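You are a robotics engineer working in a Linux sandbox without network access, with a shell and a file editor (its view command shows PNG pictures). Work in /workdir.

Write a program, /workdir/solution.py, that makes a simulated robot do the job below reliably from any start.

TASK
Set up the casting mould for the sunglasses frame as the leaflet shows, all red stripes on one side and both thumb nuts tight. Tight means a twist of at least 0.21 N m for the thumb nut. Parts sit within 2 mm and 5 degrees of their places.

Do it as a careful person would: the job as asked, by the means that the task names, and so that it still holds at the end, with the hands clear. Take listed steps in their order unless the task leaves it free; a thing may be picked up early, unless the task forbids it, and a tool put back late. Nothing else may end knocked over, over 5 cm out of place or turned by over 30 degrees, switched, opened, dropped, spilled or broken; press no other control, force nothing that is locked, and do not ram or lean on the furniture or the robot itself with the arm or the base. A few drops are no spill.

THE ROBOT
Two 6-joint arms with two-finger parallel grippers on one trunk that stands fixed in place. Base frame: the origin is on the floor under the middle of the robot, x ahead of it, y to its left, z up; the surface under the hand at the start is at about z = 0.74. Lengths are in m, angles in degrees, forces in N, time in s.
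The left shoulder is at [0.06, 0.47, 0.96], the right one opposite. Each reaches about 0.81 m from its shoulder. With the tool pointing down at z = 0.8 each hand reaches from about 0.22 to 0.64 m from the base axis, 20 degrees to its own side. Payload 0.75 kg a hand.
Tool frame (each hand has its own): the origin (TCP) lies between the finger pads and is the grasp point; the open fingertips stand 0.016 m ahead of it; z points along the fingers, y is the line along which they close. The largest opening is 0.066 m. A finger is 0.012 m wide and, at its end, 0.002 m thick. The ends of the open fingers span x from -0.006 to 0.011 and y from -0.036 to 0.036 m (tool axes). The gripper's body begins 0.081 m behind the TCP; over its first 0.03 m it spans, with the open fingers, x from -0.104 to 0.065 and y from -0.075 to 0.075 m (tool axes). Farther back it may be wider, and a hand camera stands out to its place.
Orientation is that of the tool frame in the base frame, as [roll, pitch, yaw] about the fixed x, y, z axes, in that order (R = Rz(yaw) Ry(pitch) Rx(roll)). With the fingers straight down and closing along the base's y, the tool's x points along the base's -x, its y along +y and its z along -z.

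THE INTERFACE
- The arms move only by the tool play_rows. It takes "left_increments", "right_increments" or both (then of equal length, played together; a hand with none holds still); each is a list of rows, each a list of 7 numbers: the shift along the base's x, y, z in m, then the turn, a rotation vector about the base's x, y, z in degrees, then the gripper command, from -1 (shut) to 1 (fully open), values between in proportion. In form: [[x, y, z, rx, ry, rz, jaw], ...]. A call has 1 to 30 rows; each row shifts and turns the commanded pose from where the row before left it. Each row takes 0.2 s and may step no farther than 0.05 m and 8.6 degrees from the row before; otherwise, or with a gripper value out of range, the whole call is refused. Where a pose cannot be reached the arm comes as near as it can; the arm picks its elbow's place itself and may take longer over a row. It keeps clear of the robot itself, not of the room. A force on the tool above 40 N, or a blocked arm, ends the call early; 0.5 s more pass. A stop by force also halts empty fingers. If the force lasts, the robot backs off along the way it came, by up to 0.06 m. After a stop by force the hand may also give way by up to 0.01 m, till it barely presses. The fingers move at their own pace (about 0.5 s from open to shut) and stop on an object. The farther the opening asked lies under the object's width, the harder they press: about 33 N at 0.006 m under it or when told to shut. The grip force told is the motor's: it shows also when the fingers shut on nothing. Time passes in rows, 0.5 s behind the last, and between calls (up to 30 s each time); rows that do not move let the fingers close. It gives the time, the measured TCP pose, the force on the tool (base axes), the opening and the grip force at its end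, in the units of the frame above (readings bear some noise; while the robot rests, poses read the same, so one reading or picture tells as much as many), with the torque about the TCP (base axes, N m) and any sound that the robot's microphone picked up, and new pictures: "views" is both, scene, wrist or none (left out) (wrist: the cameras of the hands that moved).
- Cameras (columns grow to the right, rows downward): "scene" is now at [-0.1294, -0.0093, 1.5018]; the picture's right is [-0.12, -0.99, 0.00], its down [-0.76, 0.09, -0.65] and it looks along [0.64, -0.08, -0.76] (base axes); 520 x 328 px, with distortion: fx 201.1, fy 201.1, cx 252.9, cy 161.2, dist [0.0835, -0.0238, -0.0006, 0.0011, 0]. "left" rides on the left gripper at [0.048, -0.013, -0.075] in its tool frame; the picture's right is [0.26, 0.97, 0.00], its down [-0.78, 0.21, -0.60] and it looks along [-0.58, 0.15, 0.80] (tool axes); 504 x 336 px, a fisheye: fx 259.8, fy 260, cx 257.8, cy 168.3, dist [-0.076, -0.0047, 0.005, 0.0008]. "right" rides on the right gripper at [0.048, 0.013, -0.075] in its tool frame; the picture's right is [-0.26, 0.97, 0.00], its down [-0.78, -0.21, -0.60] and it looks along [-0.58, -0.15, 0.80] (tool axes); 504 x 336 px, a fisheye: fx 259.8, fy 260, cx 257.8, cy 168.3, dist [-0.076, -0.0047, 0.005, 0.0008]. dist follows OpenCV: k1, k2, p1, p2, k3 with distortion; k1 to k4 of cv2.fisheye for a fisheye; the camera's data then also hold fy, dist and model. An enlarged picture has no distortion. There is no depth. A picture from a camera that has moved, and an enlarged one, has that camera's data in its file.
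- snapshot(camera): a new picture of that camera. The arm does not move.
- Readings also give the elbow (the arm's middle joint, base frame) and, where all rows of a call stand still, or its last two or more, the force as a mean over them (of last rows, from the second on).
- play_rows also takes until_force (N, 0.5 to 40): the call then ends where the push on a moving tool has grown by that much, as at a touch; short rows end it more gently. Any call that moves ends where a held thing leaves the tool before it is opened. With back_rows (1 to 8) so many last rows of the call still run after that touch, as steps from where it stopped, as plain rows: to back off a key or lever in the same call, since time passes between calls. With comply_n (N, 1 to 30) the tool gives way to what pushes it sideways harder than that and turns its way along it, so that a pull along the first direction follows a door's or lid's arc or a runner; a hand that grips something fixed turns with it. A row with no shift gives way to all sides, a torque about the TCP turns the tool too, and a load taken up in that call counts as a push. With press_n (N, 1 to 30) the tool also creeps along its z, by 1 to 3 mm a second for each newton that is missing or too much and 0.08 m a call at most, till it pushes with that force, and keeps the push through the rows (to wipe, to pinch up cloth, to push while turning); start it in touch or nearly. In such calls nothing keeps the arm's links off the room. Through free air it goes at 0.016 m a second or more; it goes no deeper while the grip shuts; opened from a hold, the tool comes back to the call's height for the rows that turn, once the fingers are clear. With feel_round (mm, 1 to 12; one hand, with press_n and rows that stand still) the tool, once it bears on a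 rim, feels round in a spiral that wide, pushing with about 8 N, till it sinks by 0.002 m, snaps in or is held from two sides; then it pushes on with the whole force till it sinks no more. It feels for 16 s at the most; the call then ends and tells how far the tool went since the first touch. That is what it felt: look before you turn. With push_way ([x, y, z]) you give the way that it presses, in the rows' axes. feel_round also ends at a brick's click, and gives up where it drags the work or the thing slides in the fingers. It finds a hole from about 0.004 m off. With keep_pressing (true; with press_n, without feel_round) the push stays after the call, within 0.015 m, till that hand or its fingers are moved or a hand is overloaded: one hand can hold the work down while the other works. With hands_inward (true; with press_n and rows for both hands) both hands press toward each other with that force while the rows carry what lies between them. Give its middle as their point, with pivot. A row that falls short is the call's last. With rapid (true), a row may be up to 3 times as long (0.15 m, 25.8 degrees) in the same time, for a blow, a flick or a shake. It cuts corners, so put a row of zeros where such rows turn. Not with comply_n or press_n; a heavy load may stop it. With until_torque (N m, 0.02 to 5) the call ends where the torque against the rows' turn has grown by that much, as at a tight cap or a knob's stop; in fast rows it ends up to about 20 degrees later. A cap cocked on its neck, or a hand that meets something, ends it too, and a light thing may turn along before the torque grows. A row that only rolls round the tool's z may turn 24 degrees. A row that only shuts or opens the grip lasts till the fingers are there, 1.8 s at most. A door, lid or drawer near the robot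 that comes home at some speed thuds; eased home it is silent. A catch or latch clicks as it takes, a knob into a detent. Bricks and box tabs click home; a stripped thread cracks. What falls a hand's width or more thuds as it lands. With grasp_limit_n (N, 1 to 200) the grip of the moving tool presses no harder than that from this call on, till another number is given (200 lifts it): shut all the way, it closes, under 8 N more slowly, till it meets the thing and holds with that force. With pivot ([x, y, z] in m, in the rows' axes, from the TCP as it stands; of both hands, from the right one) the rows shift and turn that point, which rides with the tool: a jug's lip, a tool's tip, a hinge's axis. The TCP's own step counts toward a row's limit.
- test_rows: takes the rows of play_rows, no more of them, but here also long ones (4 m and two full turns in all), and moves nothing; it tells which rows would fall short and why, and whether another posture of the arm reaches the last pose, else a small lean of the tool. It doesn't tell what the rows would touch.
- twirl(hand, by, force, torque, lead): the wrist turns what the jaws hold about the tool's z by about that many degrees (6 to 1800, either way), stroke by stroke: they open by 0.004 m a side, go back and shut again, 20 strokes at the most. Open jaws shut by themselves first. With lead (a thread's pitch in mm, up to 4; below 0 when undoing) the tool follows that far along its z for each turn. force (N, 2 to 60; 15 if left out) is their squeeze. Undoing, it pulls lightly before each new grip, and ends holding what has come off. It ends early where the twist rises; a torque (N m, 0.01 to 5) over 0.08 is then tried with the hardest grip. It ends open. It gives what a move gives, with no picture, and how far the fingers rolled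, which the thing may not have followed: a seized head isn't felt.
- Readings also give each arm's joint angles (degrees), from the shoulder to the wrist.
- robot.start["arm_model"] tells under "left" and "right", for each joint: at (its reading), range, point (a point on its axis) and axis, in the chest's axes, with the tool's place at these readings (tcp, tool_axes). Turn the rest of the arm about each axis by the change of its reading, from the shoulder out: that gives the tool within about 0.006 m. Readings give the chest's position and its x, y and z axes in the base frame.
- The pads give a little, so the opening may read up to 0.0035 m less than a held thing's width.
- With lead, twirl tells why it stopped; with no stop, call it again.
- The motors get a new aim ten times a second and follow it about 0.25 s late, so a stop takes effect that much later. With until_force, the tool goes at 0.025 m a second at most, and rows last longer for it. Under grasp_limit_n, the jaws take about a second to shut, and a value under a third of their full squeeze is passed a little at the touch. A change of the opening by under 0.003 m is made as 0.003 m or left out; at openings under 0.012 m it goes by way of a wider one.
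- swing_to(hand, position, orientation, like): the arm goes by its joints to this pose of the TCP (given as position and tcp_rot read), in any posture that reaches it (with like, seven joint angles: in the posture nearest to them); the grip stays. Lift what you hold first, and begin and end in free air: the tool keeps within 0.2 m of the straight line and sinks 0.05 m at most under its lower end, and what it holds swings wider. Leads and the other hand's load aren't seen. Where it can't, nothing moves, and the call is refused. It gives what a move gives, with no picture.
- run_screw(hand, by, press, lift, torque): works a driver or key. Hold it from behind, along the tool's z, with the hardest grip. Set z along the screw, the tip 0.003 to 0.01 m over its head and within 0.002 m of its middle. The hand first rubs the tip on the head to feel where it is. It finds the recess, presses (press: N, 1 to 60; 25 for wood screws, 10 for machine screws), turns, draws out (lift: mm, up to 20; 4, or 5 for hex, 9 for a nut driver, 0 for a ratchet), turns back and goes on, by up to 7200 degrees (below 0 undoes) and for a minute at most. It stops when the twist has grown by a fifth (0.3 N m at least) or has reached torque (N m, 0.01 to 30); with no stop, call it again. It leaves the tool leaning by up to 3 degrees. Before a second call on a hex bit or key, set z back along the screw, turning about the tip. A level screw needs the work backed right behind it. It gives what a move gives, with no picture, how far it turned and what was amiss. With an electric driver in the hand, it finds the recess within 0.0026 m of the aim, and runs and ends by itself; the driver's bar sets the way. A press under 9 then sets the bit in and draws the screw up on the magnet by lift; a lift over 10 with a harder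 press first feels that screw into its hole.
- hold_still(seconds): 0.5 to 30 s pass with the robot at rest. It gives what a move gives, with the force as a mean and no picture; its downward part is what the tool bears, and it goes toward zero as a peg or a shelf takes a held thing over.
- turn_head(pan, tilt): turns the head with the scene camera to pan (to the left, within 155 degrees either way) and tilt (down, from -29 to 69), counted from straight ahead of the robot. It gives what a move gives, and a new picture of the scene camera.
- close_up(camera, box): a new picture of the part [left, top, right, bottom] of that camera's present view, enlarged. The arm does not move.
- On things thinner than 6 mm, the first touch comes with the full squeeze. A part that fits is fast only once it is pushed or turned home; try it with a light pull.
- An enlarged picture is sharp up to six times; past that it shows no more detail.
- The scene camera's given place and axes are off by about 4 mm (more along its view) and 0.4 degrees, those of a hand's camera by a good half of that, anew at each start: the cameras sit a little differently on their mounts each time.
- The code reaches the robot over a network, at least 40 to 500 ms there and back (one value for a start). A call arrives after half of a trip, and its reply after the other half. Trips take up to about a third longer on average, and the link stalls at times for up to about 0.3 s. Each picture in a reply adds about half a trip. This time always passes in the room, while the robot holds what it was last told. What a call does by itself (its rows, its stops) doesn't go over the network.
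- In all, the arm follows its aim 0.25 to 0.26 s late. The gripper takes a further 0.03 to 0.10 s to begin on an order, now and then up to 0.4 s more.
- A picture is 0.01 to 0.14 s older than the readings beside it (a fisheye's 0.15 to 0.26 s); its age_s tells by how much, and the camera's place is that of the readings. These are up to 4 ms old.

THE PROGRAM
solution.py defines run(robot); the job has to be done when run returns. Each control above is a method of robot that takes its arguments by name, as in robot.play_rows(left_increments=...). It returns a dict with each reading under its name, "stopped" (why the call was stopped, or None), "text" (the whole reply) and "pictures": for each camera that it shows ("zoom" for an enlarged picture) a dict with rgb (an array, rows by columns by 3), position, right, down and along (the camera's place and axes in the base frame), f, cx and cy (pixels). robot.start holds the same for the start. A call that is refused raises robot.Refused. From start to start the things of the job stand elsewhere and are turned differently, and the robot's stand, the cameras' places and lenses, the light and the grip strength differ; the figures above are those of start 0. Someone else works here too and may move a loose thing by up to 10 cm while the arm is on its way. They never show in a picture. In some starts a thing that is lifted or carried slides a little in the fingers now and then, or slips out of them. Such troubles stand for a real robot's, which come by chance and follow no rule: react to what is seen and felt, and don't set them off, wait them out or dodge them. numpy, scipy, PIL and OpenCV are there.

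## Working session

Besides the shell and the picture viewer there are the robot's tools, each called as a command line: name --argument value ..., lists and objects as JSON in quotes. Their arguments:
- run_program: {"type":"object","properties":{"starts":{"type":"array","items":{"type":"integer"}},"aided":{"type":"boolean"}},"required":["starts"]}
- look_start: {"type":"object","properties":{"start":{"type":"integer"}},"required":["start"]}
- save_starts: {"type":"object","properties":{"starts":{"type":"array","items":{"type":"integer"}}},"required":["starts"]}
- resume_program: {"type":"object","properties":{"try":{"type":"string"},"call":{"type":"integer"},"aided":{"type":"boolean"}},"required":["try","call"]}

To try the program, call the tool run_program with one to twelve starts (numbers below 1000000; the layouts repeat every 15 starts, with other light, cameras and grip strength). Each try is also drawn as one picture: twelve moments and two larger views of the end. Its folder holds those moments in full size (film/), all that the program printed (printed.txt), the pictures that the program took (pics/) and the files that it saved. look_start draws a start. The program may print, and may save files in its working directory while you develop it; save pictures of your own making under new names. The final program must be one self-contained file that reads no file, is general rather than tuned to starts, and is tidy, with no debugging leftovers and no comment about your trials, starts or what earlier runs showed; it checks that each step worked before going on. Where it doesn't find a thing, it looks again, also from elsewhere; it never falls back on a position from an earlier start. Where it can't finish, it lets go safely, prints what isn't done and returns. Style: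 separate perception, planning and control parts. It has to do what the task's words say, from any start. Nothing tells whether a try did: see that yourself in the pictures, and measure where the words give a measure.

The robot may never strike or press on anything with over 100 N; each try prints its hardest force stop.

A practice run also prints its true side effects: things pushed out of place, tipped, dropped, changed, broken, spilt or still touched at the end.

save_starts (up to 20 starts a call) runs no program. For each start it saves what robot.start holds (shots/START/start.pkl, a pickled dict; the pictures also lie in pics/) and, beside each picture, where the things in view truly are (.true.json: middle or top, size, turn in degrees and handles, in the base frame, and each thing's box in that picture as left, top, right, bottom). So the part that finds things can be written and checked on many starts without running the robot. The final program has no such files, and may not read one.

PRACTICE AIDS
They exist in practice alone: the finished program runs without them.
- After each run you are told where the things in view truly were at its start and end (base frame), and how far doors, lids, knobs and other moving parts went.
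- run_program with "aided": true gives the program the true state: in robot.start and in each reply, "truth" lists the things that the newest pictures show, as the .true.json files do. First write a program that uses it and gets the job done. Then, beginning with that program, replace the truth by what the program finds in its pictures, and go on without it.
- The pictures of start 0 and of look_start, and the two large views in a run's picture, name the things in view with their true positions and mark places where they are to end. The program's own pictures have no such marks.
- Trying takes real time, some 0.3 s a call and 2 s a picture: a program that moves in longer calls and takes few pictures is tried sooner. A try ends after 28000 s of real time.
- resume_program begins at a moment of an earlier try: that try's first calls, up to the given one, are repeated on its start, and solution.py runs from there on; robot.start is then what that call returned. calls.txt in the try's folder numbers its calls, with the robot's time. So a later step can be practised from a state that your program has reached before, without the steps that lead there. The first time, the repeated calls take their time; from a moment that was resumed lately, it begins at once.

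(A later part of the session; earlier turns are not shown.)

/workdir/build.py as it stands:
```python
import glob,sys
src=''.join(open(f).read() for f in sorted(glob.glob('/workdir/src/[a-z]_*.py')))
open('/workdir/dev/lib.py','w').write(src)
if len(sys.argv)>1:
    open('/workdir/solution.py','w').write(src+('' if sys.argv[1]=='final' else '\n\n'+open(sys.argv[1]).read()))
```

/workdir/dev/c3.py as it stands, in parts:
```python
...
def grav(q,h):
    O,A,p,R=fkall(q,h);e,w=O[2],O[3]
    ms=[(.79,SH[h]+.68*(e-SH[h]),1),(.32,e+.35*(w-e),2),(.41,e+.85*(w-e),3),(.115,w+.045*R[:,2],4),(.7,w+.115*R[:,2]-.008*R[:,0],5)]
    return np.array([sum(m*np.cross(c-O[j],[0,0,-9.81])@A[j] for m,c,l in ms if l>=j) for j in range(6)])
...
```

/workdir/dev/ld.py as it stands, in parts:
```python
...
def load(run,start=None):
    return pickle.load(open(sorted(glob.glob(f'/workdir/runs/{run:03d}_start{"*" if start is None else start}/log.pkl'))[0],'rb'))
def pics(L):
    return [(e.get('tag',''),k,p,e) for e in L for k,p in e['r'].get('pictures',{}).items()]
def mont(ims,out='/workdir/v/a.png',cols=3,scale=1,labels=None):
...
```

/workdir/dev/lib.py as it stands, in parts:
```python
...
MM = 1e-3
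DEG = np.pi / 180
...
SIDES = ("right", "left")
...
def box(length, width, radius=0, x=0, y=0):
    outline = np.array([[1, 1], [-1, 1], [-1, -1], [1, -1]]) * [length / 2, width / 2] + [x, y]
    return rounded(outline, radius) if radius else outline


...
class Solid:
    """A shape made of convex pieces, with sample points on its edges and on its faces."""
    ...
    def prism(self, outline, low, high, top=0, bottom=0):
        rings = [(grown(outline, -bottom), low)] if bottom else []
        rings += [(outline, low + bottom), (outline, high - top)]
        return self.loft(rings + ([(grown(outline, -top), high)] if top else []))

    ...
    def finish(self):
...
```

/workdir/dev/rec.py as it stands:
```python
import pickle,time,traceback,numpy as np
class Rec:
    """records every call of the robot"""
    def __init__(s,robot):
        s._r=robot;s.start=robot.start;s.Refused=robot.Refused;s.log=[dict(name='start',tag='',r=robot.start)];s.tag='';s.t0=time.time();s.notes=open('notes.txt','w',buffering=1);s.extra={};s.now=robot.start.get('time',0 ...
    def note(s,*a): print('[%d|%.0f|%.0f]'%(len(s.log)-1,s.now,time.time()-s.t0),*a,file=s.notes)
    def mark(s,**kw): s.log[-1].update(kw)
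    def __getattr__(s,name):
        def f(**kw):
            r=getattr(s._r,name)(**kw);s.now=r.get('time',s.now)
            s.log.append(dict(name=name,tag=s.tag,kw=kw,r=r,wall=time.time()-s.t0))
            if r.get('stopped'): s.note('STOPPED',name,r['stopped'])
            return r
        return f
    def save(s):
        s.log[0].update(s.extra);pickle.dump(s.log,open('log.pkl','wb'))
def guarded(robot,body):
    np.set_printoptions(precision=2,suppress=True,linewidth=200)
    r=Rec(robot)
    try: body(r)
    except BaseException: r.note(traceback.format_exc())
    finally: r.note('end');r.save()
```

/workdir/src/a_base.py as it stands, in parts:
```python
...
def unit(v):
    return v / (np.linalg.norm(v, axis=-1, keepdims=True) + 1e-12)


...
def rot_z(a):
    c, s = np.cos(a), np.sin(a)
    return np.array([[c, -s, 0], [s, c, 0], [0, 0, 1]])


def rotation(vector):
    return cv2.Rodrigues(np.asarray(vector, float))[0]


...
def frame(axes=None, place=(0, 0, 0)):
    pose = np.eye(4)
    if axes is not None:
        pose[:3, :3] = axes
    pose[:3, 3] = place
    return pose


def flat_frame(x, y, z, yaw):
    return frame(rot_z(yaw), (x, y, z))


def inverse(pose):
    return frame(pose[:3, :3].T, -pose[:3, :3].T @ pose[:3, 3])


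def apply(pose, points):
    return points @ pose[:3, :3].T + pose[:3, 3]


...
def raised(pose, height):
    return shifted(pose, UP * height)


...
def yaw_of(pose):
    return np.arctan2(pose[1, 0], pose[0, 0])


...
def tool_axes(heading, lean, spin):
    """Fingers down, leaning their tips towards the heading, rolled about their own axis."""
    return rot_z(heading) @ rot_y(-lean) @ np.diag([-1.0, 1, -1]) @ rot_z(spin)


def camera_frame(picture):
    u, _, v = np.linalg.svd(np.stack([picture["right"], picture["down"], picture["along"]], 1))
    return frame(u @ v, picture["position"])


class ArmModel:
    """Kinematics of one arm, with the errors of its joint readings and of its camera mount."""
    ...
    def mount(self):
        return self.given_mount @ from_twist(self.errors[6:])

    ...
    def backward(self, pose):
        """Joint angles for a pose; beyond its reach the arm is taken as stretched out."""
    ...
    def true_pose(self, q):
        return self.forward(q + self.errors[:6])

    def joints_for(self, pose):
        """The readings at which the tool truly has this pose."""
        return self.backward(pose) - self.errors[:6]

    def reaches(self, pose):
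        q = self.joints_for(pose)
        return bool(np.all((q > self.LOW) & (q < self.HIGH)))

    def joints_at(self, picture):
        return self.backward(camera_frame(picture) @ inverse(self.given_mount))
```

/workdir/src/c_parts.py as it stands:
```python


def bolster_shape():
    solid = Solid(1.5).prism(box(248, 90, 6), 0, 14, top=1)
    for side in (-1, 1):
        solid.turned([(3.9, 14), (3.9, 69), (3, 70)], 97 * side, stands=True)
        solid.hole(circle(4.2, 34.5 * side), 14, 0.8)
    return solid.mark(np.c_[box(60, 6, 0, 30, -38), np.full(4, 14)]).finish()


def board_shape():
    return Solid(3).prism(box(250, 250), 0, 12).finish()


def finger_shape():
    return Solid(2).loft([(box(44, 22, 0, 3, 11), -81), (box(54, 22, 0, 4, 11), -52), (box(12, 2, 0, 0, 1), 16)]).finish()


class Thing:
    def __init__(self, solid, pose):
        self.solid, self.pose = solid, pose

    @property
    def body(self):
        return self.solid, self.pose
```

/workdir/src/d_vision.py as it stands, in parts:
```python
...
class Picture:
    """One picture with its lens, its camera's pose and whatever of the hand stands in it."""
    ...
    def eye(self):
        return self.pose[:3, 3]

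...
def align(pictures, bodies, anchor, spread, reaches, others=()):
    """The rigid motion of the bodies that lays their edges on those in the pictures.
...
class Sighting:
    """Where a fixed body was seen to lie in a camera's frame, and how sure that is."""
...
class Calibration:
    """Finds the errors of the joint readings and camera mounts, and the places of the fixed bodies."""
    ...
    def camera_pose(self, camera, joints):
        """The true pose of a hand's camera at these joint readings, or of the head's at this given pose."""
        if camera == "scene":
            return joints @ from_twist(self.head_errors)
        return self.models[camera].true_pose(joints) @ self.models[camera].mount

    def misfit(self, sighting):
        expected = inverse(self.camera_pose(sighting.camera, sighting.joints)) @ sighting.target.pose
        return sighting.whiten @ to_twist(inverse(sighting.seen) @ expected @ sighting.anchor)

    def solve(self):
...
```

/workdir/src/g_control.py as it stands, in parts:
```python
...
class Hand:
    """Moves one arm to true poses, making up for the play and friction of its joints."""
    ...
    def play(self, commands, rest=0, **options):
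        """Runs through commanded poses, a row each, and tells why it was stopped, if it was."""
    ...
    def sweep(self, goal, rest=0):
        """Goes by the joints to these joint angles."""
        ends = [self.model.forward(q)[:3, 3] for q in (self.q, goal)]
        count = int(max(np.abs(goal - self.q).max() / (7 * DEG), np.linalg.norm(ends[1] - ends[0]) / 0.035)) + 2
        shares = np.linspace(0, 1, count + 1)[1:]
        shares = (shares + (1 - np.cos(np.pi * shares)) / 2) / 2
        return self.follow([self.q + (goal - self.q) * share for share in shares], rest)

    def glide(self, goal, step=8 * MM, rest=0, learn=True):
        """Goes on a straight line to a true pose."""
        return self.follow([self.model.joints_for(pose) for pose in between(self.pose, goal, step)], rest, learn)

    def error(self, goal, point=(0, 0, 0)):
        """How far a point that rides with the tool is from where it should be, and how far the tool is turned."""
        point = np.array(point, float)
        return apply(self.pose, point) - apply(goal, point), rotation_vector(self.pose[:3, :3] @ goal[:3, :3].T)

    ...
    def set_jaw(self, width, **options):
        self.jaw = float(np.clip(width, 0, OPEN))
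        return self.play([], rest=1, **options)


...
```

```bash
cd /workdir; cat >> src/d_vision.py <<'EOF'


def hand_bodies(tool, width):
    """The fingers and the rail that they run on."""
    return [(FINGER, tool @ frame(np.diag([1, side, 1]), (0, side * width / 2, 0))) for side in (1, -1)] + [(RAIL, tool)]


class Cameras:
    """Takes pictures and gives them their true camera poses."""

    def __init__(self, robot, hands, calibration):
        self.robot, self.hands, self.calibration = robot, hands, calibration
        self.latest = dict(robot.start["pictures"])

    def picture(self, camera, data):
        if camera == "scene":
            joints = camera_frame(data)
            blockers = [body for hand in self.hands.values() for body in hand_bodies(hand.pose, hand.width)]
        else:
            hand = self.hands[camera]
            joints = hand.model.joints_at(data)
            blockers = hand_bodies(hand.model.true_pose(joints), hand.width)
        picture = Picture(data, self.calibration.camera_pose(camera, joints), blockers)
        picture.camera, picture.joints = camera, joints
        return picture

    def wide(self, camera):
        self.latest[camera] = self.robot.snapshot(camera=camera)["pictures"][camera]
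        return self.picture(camera, self.latest[camera])

    def close(self, camera, points, border=6):
        """An enlarged picture that holds these points."""
        if camera == "scene":
            pose = self.calibration.camera_pose(camera, camera_frame(self.latest[camera]))
        else:
            pose = self.calibration.camera_pose(camera, self.hands[camera].q)
        lens = Picture(self.latest[camera], pose)
        pixels = lens.pixels(np.atleast_2d(points)).clip(0, lens.size)
        shape = lens.size / lens.size[0] if camera == "scene" else np.ones(2)
        half = np.minimum(max(((np.ptp(pixels, axis=0) / 2 + border) / shape).max(), 36) * shape, lens.size / 2)
        middle = np.clip((pixels.min(0) + pixels.max(0)) / 2, half, lens.size - half)
        corners = [int(round(v)) for v in (*(middle - half), *(middle + half))]
        return self.picture(camera, self.robot.close_up(camera=camera, box=corners)["pictures"]["zoom"])
EOF
cat >> src/c_parts.py <<'EOF'


FINGER = finger_shape()
RAIL = Solid(4).prism(box(30, 150), -111, -81).finish()
EOF
cat > exp/common.py <<'EOF'
import sys; sys.path.insert(0,'/workdir/dev')
from rec import guarded
RAY={'right':unit(np.array([-.36,-.10,.93])),'left':unit(np.array([-.36,.10,.93]))}
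def view_pose(m,P,R,d):
    return frame(R,np.array(P)-R@(m.mount[:3,3]+RAY[m.side]*d))
BODY=np.array([[x,y,z] for x,y,z in[(0,.04,.016),(0,-.04,.016),(.065,.013,-.07),(-.104,.03,-.09),(-.104,-.03,-.09),(.02,.075,-.081),(.02,-.075,-.081),(-.02,.075,-.081),(-.02,-.075,-.081)]])
def okpose(m,T_,zmin=.825):
    B=apply(T_,BODY);q=m.joints_for(T_)
    return m.reaches(T_) and q[2]>35*DEG and abs(q[3])<100*DEG and B[:,2].min()>zmin and not((B[:,0]>.68)&(B[:,2]<.9)&(np.abs(B[:,1]+.05)<.17)).any()
def hop(h,T_,rest=4):
    m=h.model;q=m.joints_for(T_)
    low=min(apply(m.true_pose(h.q+(q-h.q)*s),BODY)[:,2].min() for s in np.linspace(0,1,12))
    if low<.82:
        mid=m.true_pose((h.q+q)/2);mid=raised(mid,.84-low+.01)
        h.sweep(m.joints_for(mid))
    h.sweep(q,rest)
def sight(C,P,things,first=False):
    best=None;bodies=[t.body for t in things]
    for v in ([np.zeros(3)]+list(.05*np.r_[np.eye(3),-np.eye(3)]) if first else [np.zeros(3)]):
        D=P.pose@frame(rotation(v))@inverse(P.pose)
        m=align([P],[(s,D@p) for s,p in bodies],P.pose,[.012]*3+[3*DEG]*3,(20,12,8,5,3) if first else (10,6,3))
        m.motion=m.motion@D
        if best is None or m.support>best.support: best=m
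    P.pose=inverse(best.motion)@P.pose
    for T_ in things:
        a=raised(T_.pose,.014);m=align([P],[T_.body],a,[.005]*3+[1*DEG]*3,(3,2),[x.body for x in things if x is not T_])
        if m.count>40 and m.support>.5: C.sightings.append(Sighting(P.camera,P.joints,T_,P,a,m))
    C.solve()
def setup(r,bx,n=(12,8),lb=None):
    M={h:ArmModel(h,r.start) for h in SIDES};H={h:Hand(r,M[h]) for h in SIDES};C=Calibration(M);E=Cameras(r,H,C)
    B=Thing(bolster_shape(),flat_frame(*bx,.74,-90*DEG));BD=Thing(board_shape(),flat_frame(bx[0]-.03,bx[1]-.28,.74,-90*DEG))
    park={h:M[h].backward(frame(tool_axes(0,0,0),(.27,.42 if h=='left' else -.52,1.05))) for h in SIDES}
    for h in SIDES[::-1]: H[h].sweep(park[h])
    rng=np.random.default_rng(1);r.tag='cal'
    for h,k in zip(SIDES,n):
        i=0
        while i<k:
            P=np.array([*bx,.752])+[rng.uniform(-.02,.02),(rng.uniform(-.25,.05) if i>2 else -.05) if h=='right' else rng.uniform(-.02,.08),0]
            hd=np.arctan2(P[1]-M[h].shoulder[1],P[0]-.06)
            T_=view_pose(M[h],P,tool_axes(hd+rng.uniform(-50,50)*DEG,rng.uniform(-15,40)*DEG,rng.uniform(-100,100)*DEG),rng.uniform(.17,.25))
            if not okpose(M[h],T_,.84): continue
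            hop(H[h],T_);sight(C,E.wide(h),[B,BD],i<3);i+=1
        if k: H[h].sweep(park[h])
        r.note(h,M[h].errors[:6]/DEG,M[h].errors[6:9]/MM,np.array([np.linalg.norm(C.misfit(s)) for s in C.sightings if s.camera==h]).round(1))
    r.extra.update(errors={h:M[h].errors for h in SIDES},bolster=B.pose,board=BD.pose);r.note(B.pose[:3,3]/MM,yaw_of(B.pose)/DEG)
    return M,H,C,E,B,BD,park
EOF
cat exp/common.py - > exp/x.py <<'EOF'
def diverse(m,P,n,rng,zmin):
    c=[]
    hd=np.arctan2(P[1]-m.shoulder[1],P[0]-.06)
    for _ in range(1500):
        R=tool_axes(hd+rng.uniform(-180,180)*DEG,rng.uniform(0,48)*DEG,rng.uniform(-180,180)*DEG)
        for d in(.14,.16,.19):
            T_=view_pose(m,P,R,d)
            if okpose(m,T_,zmin): c.append((R@RAY[m.side],T_,d));break
    V=np.array([x[0] for x in c]);D=np.array([x[2] for x in c]);out=[np.argmin(V[:,2]+D)]
    while len(out)<n: out.append(np.argmax(np.min(np.linalg.norm(V[:,None]-V[out],axis=2),1)-3*D))
    return [c[i][1] for i in out]
def body(r):
    s0=abs(r.start['left_position'][0]-.2896)<1e-3 and abs(r.start['left_position'][1]-.0183)<1e-3
    bx=(.529,-.045) if s0 else (.584,-.045)
    M,H,C,E,B,BD,park=setup(r,bx,(14,10));rng=np.random.default_rng(2)
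    ball=np.r_[np.eye(3),-np.eye(3)]
    def shoot(h,name,P,subs,n=4,zmin=.812):
        for T_ in diverse(M[h],np.array(P),n,rng,zmin):
            r.tag=name;hop(H[h],T_,5);E.wide(h)
            for Q,rad in subs: E.close(h,np.array(Q)+ball*rad)
    if s0:
        parts={'yel':(.407,-.251,.763,.03),'hin':(.367,-.288,.751,.014),'gp':(.366,-.247,.751,.014),'nut':(.45,-.344,.759,.017),'ris':(.45,-.459,.762,.026),'cp':(.543,-.456,.754,.017),'blu':(.607,-.424,.763,.03),'fun':(.587,-.325,.77,.026),'nose':(.569,-.207,.763,.017),'was':(.521,-.233,.761,.014)}
        pl=(('cav',(.435,.284,.773)),('cov',(.529,.258,.771)),('bar',(.606,.237,.767)));yaw=-105
    else:
        parts={'blu':(.474,-.376,.763,.03),'yel':(.462,-.251,.763,.03),'nose':(.498,-.409,.763,.017),'hin':(.493,-.19,.751,.014),'hinh':(.519,-.264,.756,.014),'cp':(.502,-.458,.754,.017),'was':(.576,-.289,.761,.014),'ris':(.553,-.457,.762,.026),'nut':(.554,-.35,.759,.017),'gph':(.519,-.346,.756,.014)}
        pl=(('cav',(.506,.233,.773)),('cov',(.603,.232,.771)));yaw=-91
    for k,P in parts.items(): shoot('right',k,P[:3],[(P[:3],P[3])],zmin=.8 if P[1]<-.24 else .82)
    for x in(35,97):
        Q=apply(B.pose,np.array([x,0,14 if x<50 else 45])*MM);shoot('right','bol%d'%x,Q,[(Q,.012 if x<50 else .033),(apply(B.pose,np.array([x+20,-35,14])*MM),.03)],3,.825)
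    H['right'].sweep(park['right'])
    ex=rot_z(yaw*DEG)[:,0]
    for name,P in pl:
        for u in((-70,0,70) if name!='bar' else(-97,)):
            Q=np.array(P)+ex*u*MM;shoot('left',name+str(u),Q,[(Q+ex*v*MM,.026) for v in((-22,22) if name!='bar' else(0,))],3,.80)
    r.tag='move';H['left'].sweep(park['left']);h=H['right']
    for k in range(8):
        P=np.array([rng.uniform(.45,.58),rng.uniform(-.15,0),.85]);hd=np.arctan2(P[1]+.47,P[0]-.06)
        for lean in(0,10,20,30,40):
            G=frame(tool_axes(hd+rng.uniform(-.3,.3),lean*DEG,rng.uniform(-1,1)),P)
            if okpose(h.model,G,.8): break
        else: continue
        r.tag='move';h.sweep(h.model.joints_for(raised(G,.05)));h.glide(raised(G,.02),rest=2)
        for z in(20,20,20,18,16,14,12,10,8,6,4,2,0):
            r.tag='fine';g=raised(G,z*MM);h.glide(g,rest=1);e=h.error(g);r.mark(goal=g,err=np.r_[rot_z(-hd)@e[0]/MM,e[1]/DEG],lag=h.lag,q=h.q,aim=h.model.backward(h.command))
    r.tag='move';h.sweep(h.model.joints_for(frame(tool_axes(0,0,0),(.35,-.1,.87))),5)
    for w in(66,50,34,18,0):
        h.set_jaw(w*MM);h.play([],3);r.tag='jaw';E.wide('right');E.close('right',apply(h.pose,np.array([[0,y*(w/2+8),z] for y in(-1,1) for z in(-10,22)])*MM))
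    hop(H['left'],frame(tool_axes(-90*DEG,45*DEG,0),(.35,.075,.90)),5)
    for sp,w in((0,66),(45,66),(90,66),(90,20),(135,20),(160,20),(-90,66),(-45,66)):
        h.jaw=w*MM;h.sweep(h.model.joints_for(frame(tool_axes(0,0,sp*DEG),(.35,-.1,.85))),5);r.tag='grip'
        E.wide('left')
        for z,rad in((-60,.12),(-30,.06),(5,.04)): E.close('left',apply(h.pose,np.array([0,0,z*MM]))+ball*rad)
def run(robot): guarded(robot,body)
EOF
python3 build.py exp/x.py
```

```text
(no output)
```

run_program --starts '[0,3]'

```text
start 0: the program ran to its end; ended at 868 s after 531 calls; force stops 0; side effects: none; picture: runs/011_start0/film.png
truly, at the start (base frame, m): cavity plate middle [0.435, 0.284, 0.766], turned -105.0 degrees; cover plate middle [0.529, 0.258, 0.765], turned -105.0 degrees; clamp bar middle [0.606, 0.237, 0.763], turned -105.0 degrees; blue lens core middle [0.607, -0.424, 0.763], turned 152.0 degrees; yellow lens core middle [0.407, -0.251, 0.763], turned -90.0 degrees; nose core middle [0.569, -0.207, 0.763], turned 34.0 degrees; hinge insert middle [0.464, -0.223, 0.756], turned -90.0 degrees; guide pin middle [0.464, -0.305, 0.756], turned -90.0 degrees; thick washer middle [0.521, -0.233, 0.761], turned -90.0 degrees; hinge insert middle [0.367, -0.288, 0.751], turned -149.0 degrees; guide pin middle [0.366, -0.247, 0.751], turned -177.0 degrees; thick washer middle [0.521, -0.289, 0.761], turned -90.0 degrees; vent riser middle [0.45, -0.459, 0.762], turned -7.0 degrees; pouring funnel middle [0.587, -0.325, 0.767], turned -90.0 degrees; thumb nut middle [0.547, -0.384, 0.759], turned 96.0 degrees; thumb nut middle [0.45, -0.344, 0.759], turned -130.0 degrees
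truly, at the end (base frame, m): cavity plate middle [0.435, 0.284, 0.766], turned -105.0 degrees; cover plate middle [0.529, 0.258, 0.765], turned -105.0 degrees; clamp bar middle [0.606, 0.237, 0.763], turned -105.0 degrees; blue lens core middle [0.607, -0.424, 0.763], turned 152.0 degrees; yellow lens core middle [0.407, -0.251, 0.763], turned -90.0 degrees; hinge insert middle [0.464, -0.223, 0.756], turned -90.0 degrees; guide pin middle [0.464, -0.305, 0.756], turned -90.0 degrees; thick washer middle [0.521, -0.233, 0.761], turned -90.0 degrees; hinge insert middle [0.367, -0.288, 0.751], turned -149.0 degrees; guide pin middle [0.366, -0.247, 0.751], turned -177.0 degrees; core pin middle [0.628, -0.306, 0.754], turned -135.0 degrees; thick washer middle [0.521, -0.289, 0.761], turned -90.0 degrees; vent riser middle [0.45, -0.459, 0.762], turned -7.0 degrees; pouring funnel middle [0.587, -0.325, 0.767], turned -90.0 degrees; thumb nut middle [0.547, -0.384, 0.759], turned 96.0 degrees; thumb nut middle [0.45, -0.344, 0.759], turned -130.0 degrees

start 3: the program ran to its end; ended at 854 s after 516 calls; force stops 0; side effects: none; picture: runs/011_start3/film.png
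truly, at the start (base frame, m): cavity plate middle [0.506, 0.233, 0.766], turned -91.0 degrees; cover plate middle [0.603, 0.232, 0.765], turned -91.0 degrees; clamp bar middle [0.683, 0.231, 0.763], turned -91.0 degrees; blue lens core middle [0.474, -0.376, 0.763], turned 35.0 degrees; yellow lens core middle [0.462, -0.251, 0.763], turned -90.0 degrees; nose core middle [0.498, -0.409, 0.763], turned -137.0 degrees; hinge insert middle [0.493, -0.19, 0.751], turned -125.0 degrees; core pin middle [0.502, -0.458, 0.754], turned -30.0 degrees; thick washer middle [0.576, -0.233, 0.761], turned -90.0 degrees; vent riser middle [0.696, -0.193, 0.762], turned -26.0 degrees; hinge insert middle [0.519, -0.264, 0.756], turned -90.0 degrees; core pin middle [0.713, -0.242, 0.754], turned 163.0 degrees; thick washer middle [0.576, -0.289, 0.761], turned -90.0 degrees; vent riser middle [0.553, -0.457, 0.762], turned -153.0 degrees; pouring funnel middle [0.642, -0.325, 0.767], turned -90.0 degrees; thumb nut middle [0.554, -0.35, 0.759], turned 36.0 degrees
truly, at the end (base frame, m): cavity plate middle [0.506, 0.233, 0.766], turned -91.0 degrees; cover plate middle [0.603, 0.232, 0.765], turned -91.0 degrees; clamp bar middle [0.683, 0.231, 0.763], turned -91.0 degrees; blue lens core middle [0.474, -0.376, 0.763], turned 35.0 degrees; yellow lens core middle [0.462, -0.251, 0.763], turned -90.0 degrees; nose core middle [0.498, -0.409, 0.763], turned -137.0 degrees; hinge insert middle [0.493, -0.19, 0.751], turned -125.0 degrees; core pin middle [0.502, -0.458, 0.754], turned -30.0 degrees; thick washer middle [0.576, -0.233, 0.761], turned -90.0 degrees; vent riser middle [0.696, -0.193, 0.762], turned -26.0 degrees; hinge insert middle [0.519, -0.264, 0.756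], turned -90.0 degrees; guide pin middle [0.519, -0.346, 0.756], turned -90.0 degrees; thick washer middle [0.576, -0.289, 0.761], turned -90.0 degrees; vent riser middle [0.553, -0.457, 0.762], turned -153.0 degrees; pouring funnel middle [0.642, -0.325, 0.767], turned -90.0 degrees; thumb nut middle [0.554, -0.35, 0.759], turned 36.0 degrees
```

```bash
cd /workdir; cat runs/011_start*/notes.txt; cd dev; python3 -c "
from ld import *
np.set_printoptions(precision=1,suppress=True,linewidth=200)
for st in(0,3):
    L=load(11,st);E=np.array([e['err'] for e in L if 'err' in e]).reshape(-1,13,6)
    print('radial\n',E[:,:,0],'\nrms',np.sqrt((E**2).mean(0)).T)
"
```

```text
[32|66|38] right [ 0.   -0.03 -0.18  2.66  0.49  1.06] [ 1.17  1.59 -4.98] [ 1.2  1.5  1.8  1.3  3.   1.2  1.5  0.9 11.6  1.5  3.2  2.   1.6  2.   1.1  0.6  7.1  1.2  3.   0.5  1.5  1.1  1.   1.   2.   1.2  0.9  1.1]
[53|111|63] left [-0.15  0.13 -0.12  0.2  -0.26 -1.45] [ 1.79  0.85 -3.15] [1.8 1.5 3.6 2.1 1.8 4.3 1.4 3.5 1.3 1.3 0.8 3.5 1.9 1.  1.9 0.5 2.3 1.5]
[53|111|63] [529.04 -45.09 740.  ] -90.18789994364174
[128|279|156] STOPPED play_rows stopped in row 19 (right hand): the arm was blocked (forearm on something outside); the commanded pose is now the measured one
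[131|280|158] STOPPED play_rows stopped in row 3 (right hand): the arm was blocked; the commanded pose is now the measured one
[132|282|159] STOPPED play_rows stopped in row 3 (right hand): the arm was blocked; the commanded pose is now the measured one
[140|302|169] STOPPED play_rows stopped in row 24 (right hand): the arm was blocked (forearm on something outside); the commanded pose is now the measured one
[156|331|186] STOPPED play_rows stopped in row 9 (right hand): the arm was blocked; the commanded pose is now the measured one
[531|868|475] end
[33|74|41] right [ 0.    0.06  0.03 -0.27 -0.53  2.26] [-2.61 -0.57  0.76] [1.1 0.7 9.7 2.2 1.1 1.9 1.4 1.  1.2 1.8 0.7 1.4]
[54|108|61] left [-2.96  0.06 -0.14 -1.38  0.49 -0.66] [ 0.18  0.04 -3.55] [2.1 0.6 2.4 1.8 8.3 1.  1.4 2.1 2.6 2.9 4.1 3. ]
[54|108|61] [596.27 -79.2  740.  ] -93.39873814091487
[139|290|165] STOPPED play_rows stopped in row 15 (right hand): the arm was blocked; the commanded pose is now the measured one
[171|350|198] STOPPED play_rows stopped in row 9 (right hand): the arm was blocked; the commanded pose is now the measured one
[516|853|471] end
radial
 [[ 2.4 -1.3  1.5 -2.5  2.9 -3.9  0.5  0.9  0.1  0.1  0.1  1.2 -1.1]
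 [ 0.6  2.  -0.5  0.6 -2.  -0.1 -0.7  1.2 -1.3  0.8  0.  -0.2 -0.3]
 [ 2.3 -1.2  1.3 -2.9  1.4 -5.1  2.9 -1.1  2.2 -0.6  1.2 -0.8  0.3]
 [ 2.  -1.6  0.5  0.4 -1.  -1.7 -1.   2.4 -2.   0.7 -1.5  1.7 -3.1]
 [ 0.2  0.5  0.5 -0.9  1.9 -0.8  0.3 -0.8  0.7 -1.4  1.7 -2.  -0.4]
 [ 2.3 -2.4  2.   0.8  0.1 -0.1 -0.7 -1.7 -0.8 -0.1 -1.   3.1 -1.8]
 [ 1.5  0.6  1.4 -2.8  0.8  0.2  0.1  0.4 -0.8 -0.3 -1.2  2.2 -0.9]
 [ 1.2 -0.3  0.6 -1.3  0.2 -0.5 -0.   0.5  0.5  0.3  0.  -0.5  0.3]] 
rms [[1.7 1.4 1.2 1.8 1.6 2.4 1.2 1.3 1.3 0.7 1.1 1.7 1.4]
 [1.  0.7 0.7 1.1 1.  0.7 0.7 0.9 1.4 1.1 1.  1.  0.7]
 [7.8 4.1 4.2 6.1 4.8 5.8 3.9 3.9 4.2 1.9 2.  3.8 2.1]
 [0.6 0.3 0.2 0.3 0.3 0.4 0.3 0.4 0.3 0.2 0.2 0.3 0.2]
 [0.5 0.2 0.2 0.5 0.4 0.4 0.3 0.3 0.3 0.2 0.3 0.5 0.3]
 [0.3 0.2 0.2 0.3 0.3 0.3 0.3 0.3 0.3 0.2 0.3 0.4 0.3]]
radial
 [[ 2.7 -0.8 -0.2 -1.3 -0.  -0.1 -0.1 -0.1 -1.5  0.4  2.  -3.2  1.8]
 [-0.5 -0.4  1.  -0.8 -1.2  2.3 -1.3 -0.2 -0.2 -0.4  0.8 -1.6  2.1]
 [ 0.9 -0.1  0.7  1.  -2.4  0.7  0.  -0.7 -0.4  1.7  0.5 -0.5 -0.2]
 [ 1.  -0.7 -0.2 -0.2  0.7 -0.4  0.6 -0.9  1.2 -0.3  0.4 -0.7 -1. ]
 [ 0.5 -0.7  1.2 -0.4  0.6 -1.4  1.7 -2.8  0.7  1.5  0.4 -0.2  1.9]
 [ 1.8  1.1 -2.   1.5 -3.9  3.  -1.2  1.7 -2.8  2.1 -0.4  0.2  0.6]
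 [ 2.1 -4.7  1.6  1.  -0.1  0.8  0.   0.2 -1.8  1.1 -1.8  1.8 -1.5]
 [ 0.   1.4 -2.1  2.1  0.5 -1.7  1.  -0.9  2.7 -3.6 -0.3 -1.7 -1.3]] 
rms [[1.5 1.8 1.3 1.2 1.7 1.6 0.9 1.3 1.7 1.7 1.  1.6 1.5]
 [1.  1.4 1.2 0.8 0.7 1.1 0.8 1.1 1.5 1.  1.2 0.9 0.7]
 [4.1 4.5 3.  3.6 3.2 5.2 3.6 1.8 4.2 4.  2.9 3.2 4.4]
 [0.4 0.4 0.4 0.4 0.3 0.3 0.2 0.2 0.4 0.4 0.2 0.3 0.3]
 [0.3 0.4 0.4 0.4 0.4 0.4 0.2 0.2 0.4 0.3 0.3 0.2 0.3]
 [0.2 0.2 0.1 0.2 0.3 0.2 0.1 0.2 0.4 0.2 0.3 0.2 0.2]]
```

```bash
cd /workdir/dev; python3 -c "
from ld import *; from lib import *
np.set_printoptions(precision=2,suppress=True,linewidth=220)
L=load(11,0);E=[e for e in L if 'err' in e]
for e in E[13:52]:
    print(np.degrees(e['aim']-e['q']),np.degrees(e['q']-E[E.index(e)//13*13]['q']) if 0 else '',np.degrees(e['lag']),e['err'][:3],len(e['kw']['right_increments']))
for st in(0,3):
  for e in load(11,st):
    if e['r'].get('stopped'): print(e['r']['right_joint angles'],e['r']['right_position'],e['r']['right_contact_force'])
" 2>&1 | head -60; python3 -c "
from ld import *
L=load(11,0);E=[e for e in L if 'err' in e]
np.set_printoptions(precision=2,suppress=True,linewidth=220)
for a,b in zip(E[13:38],E[14:39]): print(np.degrees(b['aim']-a['aim']),np.degrees(b['q']-a['q']),np.degrees(b['aim']-b['q']))
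"
```

```text
[-0.1  -1.09  0.69  0.56 -2.51  1.17]  [ 0.05 -1.99  1.14  0.81 -2.71  1.47] [ 0.62 -0.95  4.  ] 2
[-0.06 -0.7   1.3   0.96 -2.81  1.78]  [ 0.05 -1.6   1.75  0.71 -3.01  1.48] [ 2.   -0.04  7.36] 2
[ 0.12 -0.33  1.6   0.74 -2.81  1.64]  [ 0.05 -1.23  1.15  0.99 -2.61  1.34] [-0.5  -0.93  0.71] 2
[ 0.17 -0.5   1.35  0.88 -2.93  1.37]  [ 0.05 -1.4   1.8   0.63 -3.13  1.67] [0.62 0.71 1.61] 2
[ 0.12 -2.32  1.07  0.74 -2.44  1.37]  [-0.03 -1.42  0.62  0.99 -2.24  1.07] [-1.97 -0.32 -6.39] 2
[-0.07 -0.45  0.19  0.59 -2.12  1.59]  [ 0.08 -1.35  0.64  0.34 -2.32  1.89] [-0.12  1.04  0.66] 2
[ 0.12 -0.28  0.76  0.54 -2.42  1.56]  [-0.03 -1.18  0.31  0.79 -2.22  1.26] [-0.71 -0.35  0.09] 2
[-0.18 -0.04  0.22  0.76 -2.63  1.04]  [-0.03 -0.94  0.67  0.51 -2.43  1.34] [1.2  0.9  4.39] 2
[-0.09  0.25  0.17  0.62 -1.96  1.62]  [-0.03 -0.65 -0.28  0.87 -1.76  1.32] [-1.27 -1.8  -2.  ] 2
[ 0.15  0.17  0.19  0.72 -2.43  1.47]  [-0.   -0.73  0.64  0.47 -2.63  1.32] [0.79 1.05 3.92] 2
[ 0.2   0.25  0.88  0.36 -2.6   1.47]  [ 0.05 -0.65  0.43  0.61 -2.4   1.77] [ 0.03 -0.99 -0.27] 2
[ 0.22  0.09  0.62  0.79 -2.69  1.68]  [ 0.07 -0.81  0.43  0.54 -2.49  1.38] [-0.15 -0.06 -1.13] 2
[ 0.23 -1.47  0.67  0.66 -2.5   1.29]  [ 0.08 -0.81  0.22  0.91 -2.3   1.59] [-0.34 -1.23 -1.5 ] 2
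[ 0.39 -1.13  2.82 -0.04 -3.78  1.75]  [ 0.24 -2.03  3.27 -0.29 -3.98  2.05] [ 2.33  1.8  10.53] 3
[ 0.18 -0.79  2.61 -0.32 -3.54  2.31]  [ 0.33 -1.69  2.16 -0.29 -3.34  2.01] [-1.23 -0.25 -2.41] 3
[ 0.58 -1.79  3.94 -0.54 -4.58  2.14]  [ 0.43 -2.69  4.39 -0.29 -4.78  2.01] [ 1.29 -1.05  1.35] 2
[ 0.51 -3.85  3.34 -0.52 -4.09  2.27]  [ 0.36 -2.95  2.89 -0.29 -3.89  1.97] [ -2.86   0.65 -10.94] 2
[ 0.13 -3.79  3.4  -0.27 -4.3   1.95]  [ 0.28 -2.89  3.85 -0.29 -4.5   1.97] [1.43 0.59 5.83] 3
[ 0.18 -1.88  1.67 -0.03 -3.35  2.11]  [ 0.33 -2.78  1.22 -0.28 -3.15  1.97] [ -5.1   -0.5  -13.23] 2
[ 0.45 -1.78  2.42 -0.22 -3.88  2.13]  [ 0.33 -2.68  2.87 -0.47 -4.08  1.97] [ 2.93  0.08 10.17] 3
[ 0.53 -1.48  1.84 -0.57 -3.13  2.1 ]  [ 0.38 -2.38  1.39 -0.32 -2.93  1.8 ] [-1.14 -1.12 -4.77] 3
[ 0.56 -1.25  2.43 -0.36 -3.81  2.16]  [ 0.41 -2.15  2.88 -0.61 -4.01  2.46] [ 2.16  0.7  10.48] 2
[ 0.56 -0.96  2.67 -0.65 -3.81  2.44]  [ 0.41 -1.86  2.22 -0.4  -3.61  2.14] [-0.59 -0.7  -0.38] 3
[ 0.39 -0.9   2.39 -0.09 -3.78  1.76]  [ 0.41 -1.8   2.84 -0.34 -3.98  2.06] [1.17 1.5  4.04] 2
[ 0.38 -0.74  2.54 -0.44 -3.66  2.45]  [ 0.53 -1.64  2.09 -0.69 -3.46  2.75] [-0.83 -0.15 -2.39] 2
[ 0.56 -0.62  1.45 -0.5  -3.02  2.42]  [ 0.41 -1.52  1.9  -0.25 -3.22  2.12] [ 0.32 -0.11  0.38] 2
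[-0.13 -1.58  1.82  0.92 -2.82  2.05]  [ 0.02 -2.48  2.27  0.67 -2.62  1.75] [ 1.96 -0.4   0.02] 2
[ 0.21 -1.38  1.42  0.77 -2.51  1.53]  [ 0.06 -2.28  1.87  1.02 -2.71  1.23] [-1.57 -1.62 -0.07] 2
[ 0.14 -1.13  1.18  1.19 -2.6   1.43]  [-0.01 -2.03  1.63  0.94 -2.4   1.73] [0.53 0.9  1.29] 2
[-0.11 -0.76  1.35  0.84 -2.55  1.81]  [ 0.04 -1.66  1.63  1.09 -2.4   1.51] [ 0.43 -0.95  3.26] 2
[ 0.11 -0.41  1.91  1.28 -2.83  1.26]  [ 0.04 -1.31  1.46  1.03 -2.63  1.56] [-0.95  0.2   2.59] 2
[ 0.1  -0.47  1.7   0.76 -3.03  1.88]  [ 0.04 -1.37  1.25  1.01 -2.83  1.58] [-1.65  0.27 -1.69] 2
[ 0.14 -0.52  1.87  0.67 -3.47  2.  ]  [ 0.04 -1.37  1.42  0.92 -3.27  1.7 ] [-0.95  0.33  0.3 ] 2
[ 0.05 -0.52  1.83  0.95 -2.72  1.36]  [ 0.04 -1.37  1.38  1.2  -2.52  1.06] [ 2.35 -0.26 -0.67] 2
[-0.16 -0.43  1.08  0.93 -2.03  1.14]  [-0.01 -1.33  0.63  0.68 -2.23  1.44] [-2.03  2.27 -3.43] 2
[-0.13 -0.41  0.75  0.91 -2.58  1.7 ]  [-0.01 -1.31  1.2   1.16 -2.38  1.4 ] [ 0.67 -1.96  3.11] 2
[ 0.09 -0.33  1.18  0.91 -2.47  1.33]  [-0.01 -1.23  0.73  0.66 -2.27  1.4 ] [-1.47  1.03 -1.63] 2
[ 0.15 -0.17  0.75  0.87 -2.64  1.31]  [-0.   -1.07  1.2   1.12 -2.44  1.61] [ 1.71 -1.67  4.  ] 2
[ 0.16  0.13  0.2   1.23 -1.89  1.62]  [ 0.01 -0.77 -0.25  0.98 -1.69  1.32] [-3.12  0.42 -4.49] 2
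[-26.7, 19.4, 0.0, 128.0, 55.3, 55.8, -124.2] [0.3881, -0.4832, 0.8252] [0.0, 1.6, -0.1]
[-25.4, 20.9, 0.0, 124.8, 54.8, 59.0, -124.3] [0.3985, -0.476, 0.8304] [-10.5, 12.5, 6.0]
[-24.3, 22.7, 0.0, 122.0, 54.1, 61.3, -125.8] [0.4062, -0.4705, 0.8316] [-7.3, 7.5, 3.8]
[-13.4, 58.4, 0.0, 48.9, 30.4, 96.8, -131.3] [0.5693, -0.4882, 0.8206] [-26.0, 11.6, 3.7]
[-15.8, 44.7, 0.0, 80.0, 49.6, 66.9, -120.7] [0.5761, -0.4703, 0.8177] [2.7, 8.3, 3.4]
[-16.0, 44.5, 0.0, 73.7, 33.1, 86.2, -99.2] [0.5224, -0.4897, 0.837] [12.6, -3.1, -1.1]
[-15.6, 46.9, 0.0, 68.5, 37.6, 87.9, -107.8] [0.5452, -0.4793, 0.8474] [-14.1, 4.7, -0.2]
[-0.01  0.46 -0.17  0.82  0.17  0.74] [-0.05  0.07 -0.77  0.42  0.47  0.12] [-0.06 -0.7   1.3   0.96 -2.81  1.78]
[ 0.22  0.39  1.5  -0.6  -0.7   0.02] [ 0.04  0.01  1.2  -0.38 -0.7   0.16] [ 0.12 -0.33  1.6   0.74 -2.81  1.64]
[ 0.    0.46 -1.28  0.78  0.49 -0.73] [-0.04  0.63 -1.03  0.64  0.61 -0.47] [ 0.17 -0.5   1.35  0.88 -2.93  1.37]
[ 0.08 -1.89  1.77 -0.86 -1.23  0.95] [ 0.13 -0.07  2.06 -0.72 -1.72  0.95] [ 0.12 -2.32  1.07  0.74 -2.44  1.37]
[-0.38  1.88 -1.87  0.86  0.99 -1.19] [-0.19  0.01 -0.99  1.01  0.67 -1.41] [-0.07 -0.45  0.19  0.59 -2.12  1.59]
[ 0.41  0.16  1.13 -1.16 -0.78  1.43] [ 0.22 -0.02  0.55 -1.12 -0.48  1.46] [ 0.12 -0.28  0.76  0.54 -2.42  1.56]
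[-0.41  0.27 -1.02  0.95 -0.2  -1.22] [-0.12  0.04 -0.48  0.74  0.01 -0.7 ] [-0.18 -0.04  0.22  0.76 -2.63  1.04]
[ 0.04  0.33  1.46 -0.79 -0.5   0.7 ] [-0.05  0.04  1.51 -0.66 -1.18  0.11] [-0.09  0.25  0.17  0.62 -1.96  1.62]
[ 0.27  0.39 -1.66  0.86  0.78 -0.04] [ 0.04  0.47 -1.68  0.77  1.24  0.11] [ 0.15  0.17  0.19  0.72 -2.43  1.47]
[ 0.02  0.03  2.01 -0.91 -1.56 -0.55] [-0.03 -0.05  1.31 -0.56 -1.39 -0.55] [ 0.2   0.25  0.88  0.36 -2.6   1.47]
[ 0.05  0.18 -0.39  0.64 -0.06  1.06] [ 0.02  0.34 -0.13  0.22  0.03  0.85] [ 0.22  0.09  0.62  0.79 -2.69  1.68]
[ 0.03 -1.56  0.54 -0.58 -0.38 -0.97] [ 0.03 -0.01  0.5  -0.45 -0.57 -0.59] [ 0.23 -1.47  0.67  0.66 -2.5   1.29]
[ -1.2    5.36 -13.56   0.96   8.05  44.89] [ -1.36   5.02 -15.71   1.66   9.34  44.43] [ 0.39 -1.13  2.82 -0.04 -3.78  1.75]
[-0.46  0.71  1.4  -0.06 -0.53  0.69] [-0.26  0.37  1.6   0.22 -0.78  0.13] [ 0.18 -0.79  2.61 -0.32 -3.54  2.31]
[ 0.39  0.34 -2.01 -0.45  1.04 -0.45] [-0.    1.34 -3.33 -0.22  2.09 -0.28] [ 0.58 -1.79  3.94 -0.54 -4.58  2.14]
[ 0.1  -2.77  3.46 -0.   -2.2   0.42] [ 0.17 -0.72  4.06 -0.03 -2.7   0.29] [ 0.51 -3.85  3.34 -0.52 -4.09  2.27]
[-0.37 -0.23 -2.08  0.2   0.94 -0.36] [ 0.01 -0.28 -2.14 -0.05  1.15 -0.04] [ 0.13 -3.79  3.4  -0.27 -4.3   1.95]
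[-0.08  1.89  2.17  0.29 -1.36  0.19] [-0.12 -0.02  3.9   0.06 -2.3   0.02] [ 0.18 -1.88  1.67 -0.03 -3.35  2.11]
[ 0.26  0.16 -3.23  0.01  1.4   0.  ] [-0.01  0.06 -3.98  0.2   1.93 -0.01] [ 0.45 -1.78  2.42 -0.22 -3.88  2.13]
[ 0.09  0.15  2.84 -0.69 -1.67  0.17] [-0.   -0.15  3.43 -0.34 -2.41  0.19] [ 0.53 -1.48  1.84 -0.57 -3.13  2.1 ]
[ 0.06  0.35 -2.1   0.65  1.21 -0.77] [ 0.03  0.12 -2.7   0.44  1.89 -0.83] [ 0.56 -1.25  2.43 -0.36 -3.81  2.16]
[ 0.03  0.28  2.67 -0.79 -1.81  1.27] [ 0.03 -0.02  2.43 -0.51 -1.8   0.99] [ 0.56 -0.96  2.67 -0.65 -3.81  2.44]
[-0.01  0.36 -1.29  0.71  0.47 -0.91] [ 0.15  0.29 -1.01  0.16  0.44 -0.23] [ 0.39 -0.9   2.39 -0.09 -3.78  1.76]
[-0.29  0.13  1.77  0.05 -1.09 -0.08] [-0.28 -0.03  1.62  0.4  -1.21 -0.76] [ 0.38 -0.74  2.54 -0.44 -3.66  2.45]
[ 0.42  0.22 -1.4  -0.85  0.6   1.29] [ 0.25  0.1  -0.31 -0.78 -0.04  1.32] [ 0.56 -0.62  1.45 -0.5  -3.02  2.42]
```

```bash
cd /workdir/dev; cat > t2.py <<'EOF'
from ld import *; from lib import *; from c3 import grav
np.set_printoptions(precision=2,suppress=True,linewidth=220)
def moves(L,h):
    m=ArmModel(h,L[0]['r'])
    def rp(r): return frame(Rotation.from_euler('xyz',r[h+'_tcp_rot'],degrees=True).as_matrix(),r[h+'_position'])
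    cmd=rp(L[0]['r']);q=m.backward(cmd);segs=[[]]
    for e in L[1:]:
        r=e['r']
        if h+'_position' not in r: continue
        rows=e['kw'].get(h+'_increments');q1=m.backward(rp(r))
        if rows:
            cs=[cmd]
            for w in rows:
                cmd=frame(rotation(np.array(w[3:6])*DEG)@cmd[:3,:3],cmd[:3,3]+w[:3])
                if any(w[:6]): cs.append(cmd)
            if r['stopped']: cmd=rp(r);segs.append([])
            elif len(cs)>1: segs[-1].append(dict(cmd=cmd,prev=cs[-2],q=q1,q0=q,rest=len(rows)-len(cs)+1,tag=e.get('tag')))
        q=q1
    return m,segs
if __name__=='__main__':
  for run,st,h in((11,0,'right'),(11,3,'right'),(11,0,'left'),(11,3,'left'),(8,2,'right'),(8,4,'right')):
    m,segs=moves(load(run,st),h);segs=[s for s in segs if len(s)>8]
    D=[]
    for k,s in enumerate(segs):
        for d in s:
            if d['rest']<1: continue
            da=m.backward(d['cmd'])-m.backward(d['prev']);dq=d['q']-d['q0']
            ok=(np.abs(dq)>.25*DEG)&(da*dq>0);D.append((k,d,ok,np.sign(dq),grav(d['q'],h)))
    def res(x,full=False):
        r=[]
        for k,d,ok,s,g in D:
            o=x[18+6*k:24+6*k];c=frame(d['cmd'][:3,:3]@rotation(o[3:]*DEG),d['cmd'][:3,3]+o[:3]*MM)
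            e=(m.backward(c)-d['q'])/DEG;r.append(np.where(ok,e+x[:6]*g-s*(x[6:12]+x[12:18]*np.abs(g)),np.nan))
        r=np.array(r)
        return r if full else np.r_[np.nan_to_num(r).ravel(),x*.02]
    f=least_squares(res,np.zeros(18+6*len(segs)),loss='soft_l1',f_scale=.3);r=res(f.x,True);big=np.array([d[1]['tag']!='fine' for d in D])
    print(run,st,h,len(D),'sag/Nm',f.x[:6],'b0',f.x[6:12],'b1',f.x[12:18],'\n  off',f.x[18:].reshape(-1,6)[[0,-1]].ravel(),'rms',np.sqrt(np.nanmean(r[big]**2,0)),np.sqrt(np.nanmean(r[~big]**2,0)) if (~big).any() else '','g',np.mean([abs(d[4]) for d in D],0), load(run,st)[0]['r'][h+'_tcp_rot'])
EOF
python3 t2.py
```

```text
11 0 right 173 sag/Nm [ 0.    0.19  0.11  0.42  0.28 -5.4 ] b0 [0.16 0.62 0.64 0.08 0.12 0.17] b1 [ 0.    0.07 -0.08  0.31  0.1  -1.31] 
  off [-0.3  -0.18  6.4  -0.14 -1.01  0.02  1.18 -4.09 10.56  0.34  1.07 -1.54] rms [0.13 0.22 0.37 0.23 0.3  0.27] [0.11 0.29 0.53 0.15 0.35 0.17] g [0.   8.91 3.69 0.1  0.22 0.  ] [-179.8, -0.6, -179.9]
11 3 right 178 sag/Nm [0.   0.2  0.05 0.36 0.15 5.01] b0 [0.13 0.68 0.4  0.07 0.14 0.23] b1 [ 0.    0.06 -0.03  0.2  -0.15 -6.14] 
  off [-0.46 -0.85  7.01 -0.59 -0.84 -0.02  2.58 -1.95 13.07  1.14  0.41 -1.17] rms [0.12 0.2  0.33 0.17 0.23 0.26] [0.07 0.23 0.5  0.17 0.33 0.21] g [0.   8.94 3.68 0.12 0.23 0.  ] [-179.8, -0.5, -179.9]
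11 0 left 32 sag/Nm [0.   0.14 0.2  0.85 0.39 5.25] b0 [0.11 0.6  0.49 0.18 0.05 0.06] b1 [-0.    0.07 -0.02 -0.62  0.41  8.68] 
  off [ 0.3   0.36  8.46  1.21 -0.75  0.04  0.3   0.36  8.46  1.21 -0.75  0.04] rms [0.11 0.13 0.25 0.37 0.19 0.41]  g [0.   8.17 3.27 0.27 0.27 0.01] [179.2, -0.4, 179.9]
11 3 left 29 sag/Nm [ 0.    0.26 -0.11  0.69  0.87 -3.28] b0 [ 0.2  -0.32  0.57  0.14  0.02  0.17] b1 [-0.    0.16 -0.11 -0.13  0.24  5.17] 
  off [ 0.62  1.88 15.31  1.41 -0.76 -0.18  0.62  1.88 15.31  1.41 -0.76 -0.18] rms [0.19 0.21 0.3  0.29 0.24 0.29]  g [0.   8.57 3.48 0.28 0.24 0.01] [179.3, -0.5, 179.9]
8 2 right 30 sag/Nm [ 0.    0.2   0.08  1.85  0.33 -0.86] b0 [ 0.15  0.46 -0.32  0.09  0.25  0.24] b1 [-0.    0.11  0.24 -0.63 -0.44  1.73] 
  off [ 0.3  -0.47  5.67  0.   -1.12 -0.02  0.3  -0.47  5.67  0.   -1.12 -0.02] rms [0.1  0.15 0.21 0.2  0.21 0.29]  g [0.   7.19 3.42 0.08 0.15 0.01] [-179.9, -0.5, -179.9]
8 4 right 30 sag/Nm [0.   0.15 0.16 1.71 0.21 2.86] b0 [ 0.13  0.07 -0.85 -0.01  0.26  0.23] b1 [-0.    0.13  0.39  0.8   0.54 10.39] 
  off [ 3.91  0.7   5.67 -0.19 -1.23  0.02  3.91  0.7   5.67 -0.19 -1.23  0.02] rms [0.16 0.25 0.44 0.26 0.32 0.27]  g [0.   7.22 3.43 0.08 0.15 0.01] [-179.9, -0.6, -179.9]
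```

```bash
cd /workdir
cd dev; python3 -c "
from ld import *
import glob
f=sorted(glob.glob('../runs/011_start0/film/*'));print(f)
L=load(11,0)
ims=[np.array(Image.open(x).convert('RGB')) for x in f[3:5]]
P=[(t,p['rgb'][::-1,::-1]) for t,k,p,e in pics(L) if k=='right' and t in('ris','cp','blu')]
mont([cv2.resize(i,(504,336)) for i in ims]+[p for t,p in P[:10]],cols=4,scale=.8)
"
```

```text
['../runs/011_start0/film/00_0s.png', '../runs/011_start0/film/01_32s.png', '../runs/011_start0/film/02_76s.png', '../runs/011_start0/film/03_102s.png', '../runs/011_start0/film/04_153s.png', '../runs/011_start0/film/05_199s.png', '../runs/011_start0/film/06_287s.png', '../runs/011_start0/film/07_361s.png', '../runs/011_start0/film/08_499s.png', '../runs/011_start0/film/09_625s.png', '../runs/011_start0/film/10_814s.png', '../runs/011_start0/film/11_868s.png']
```

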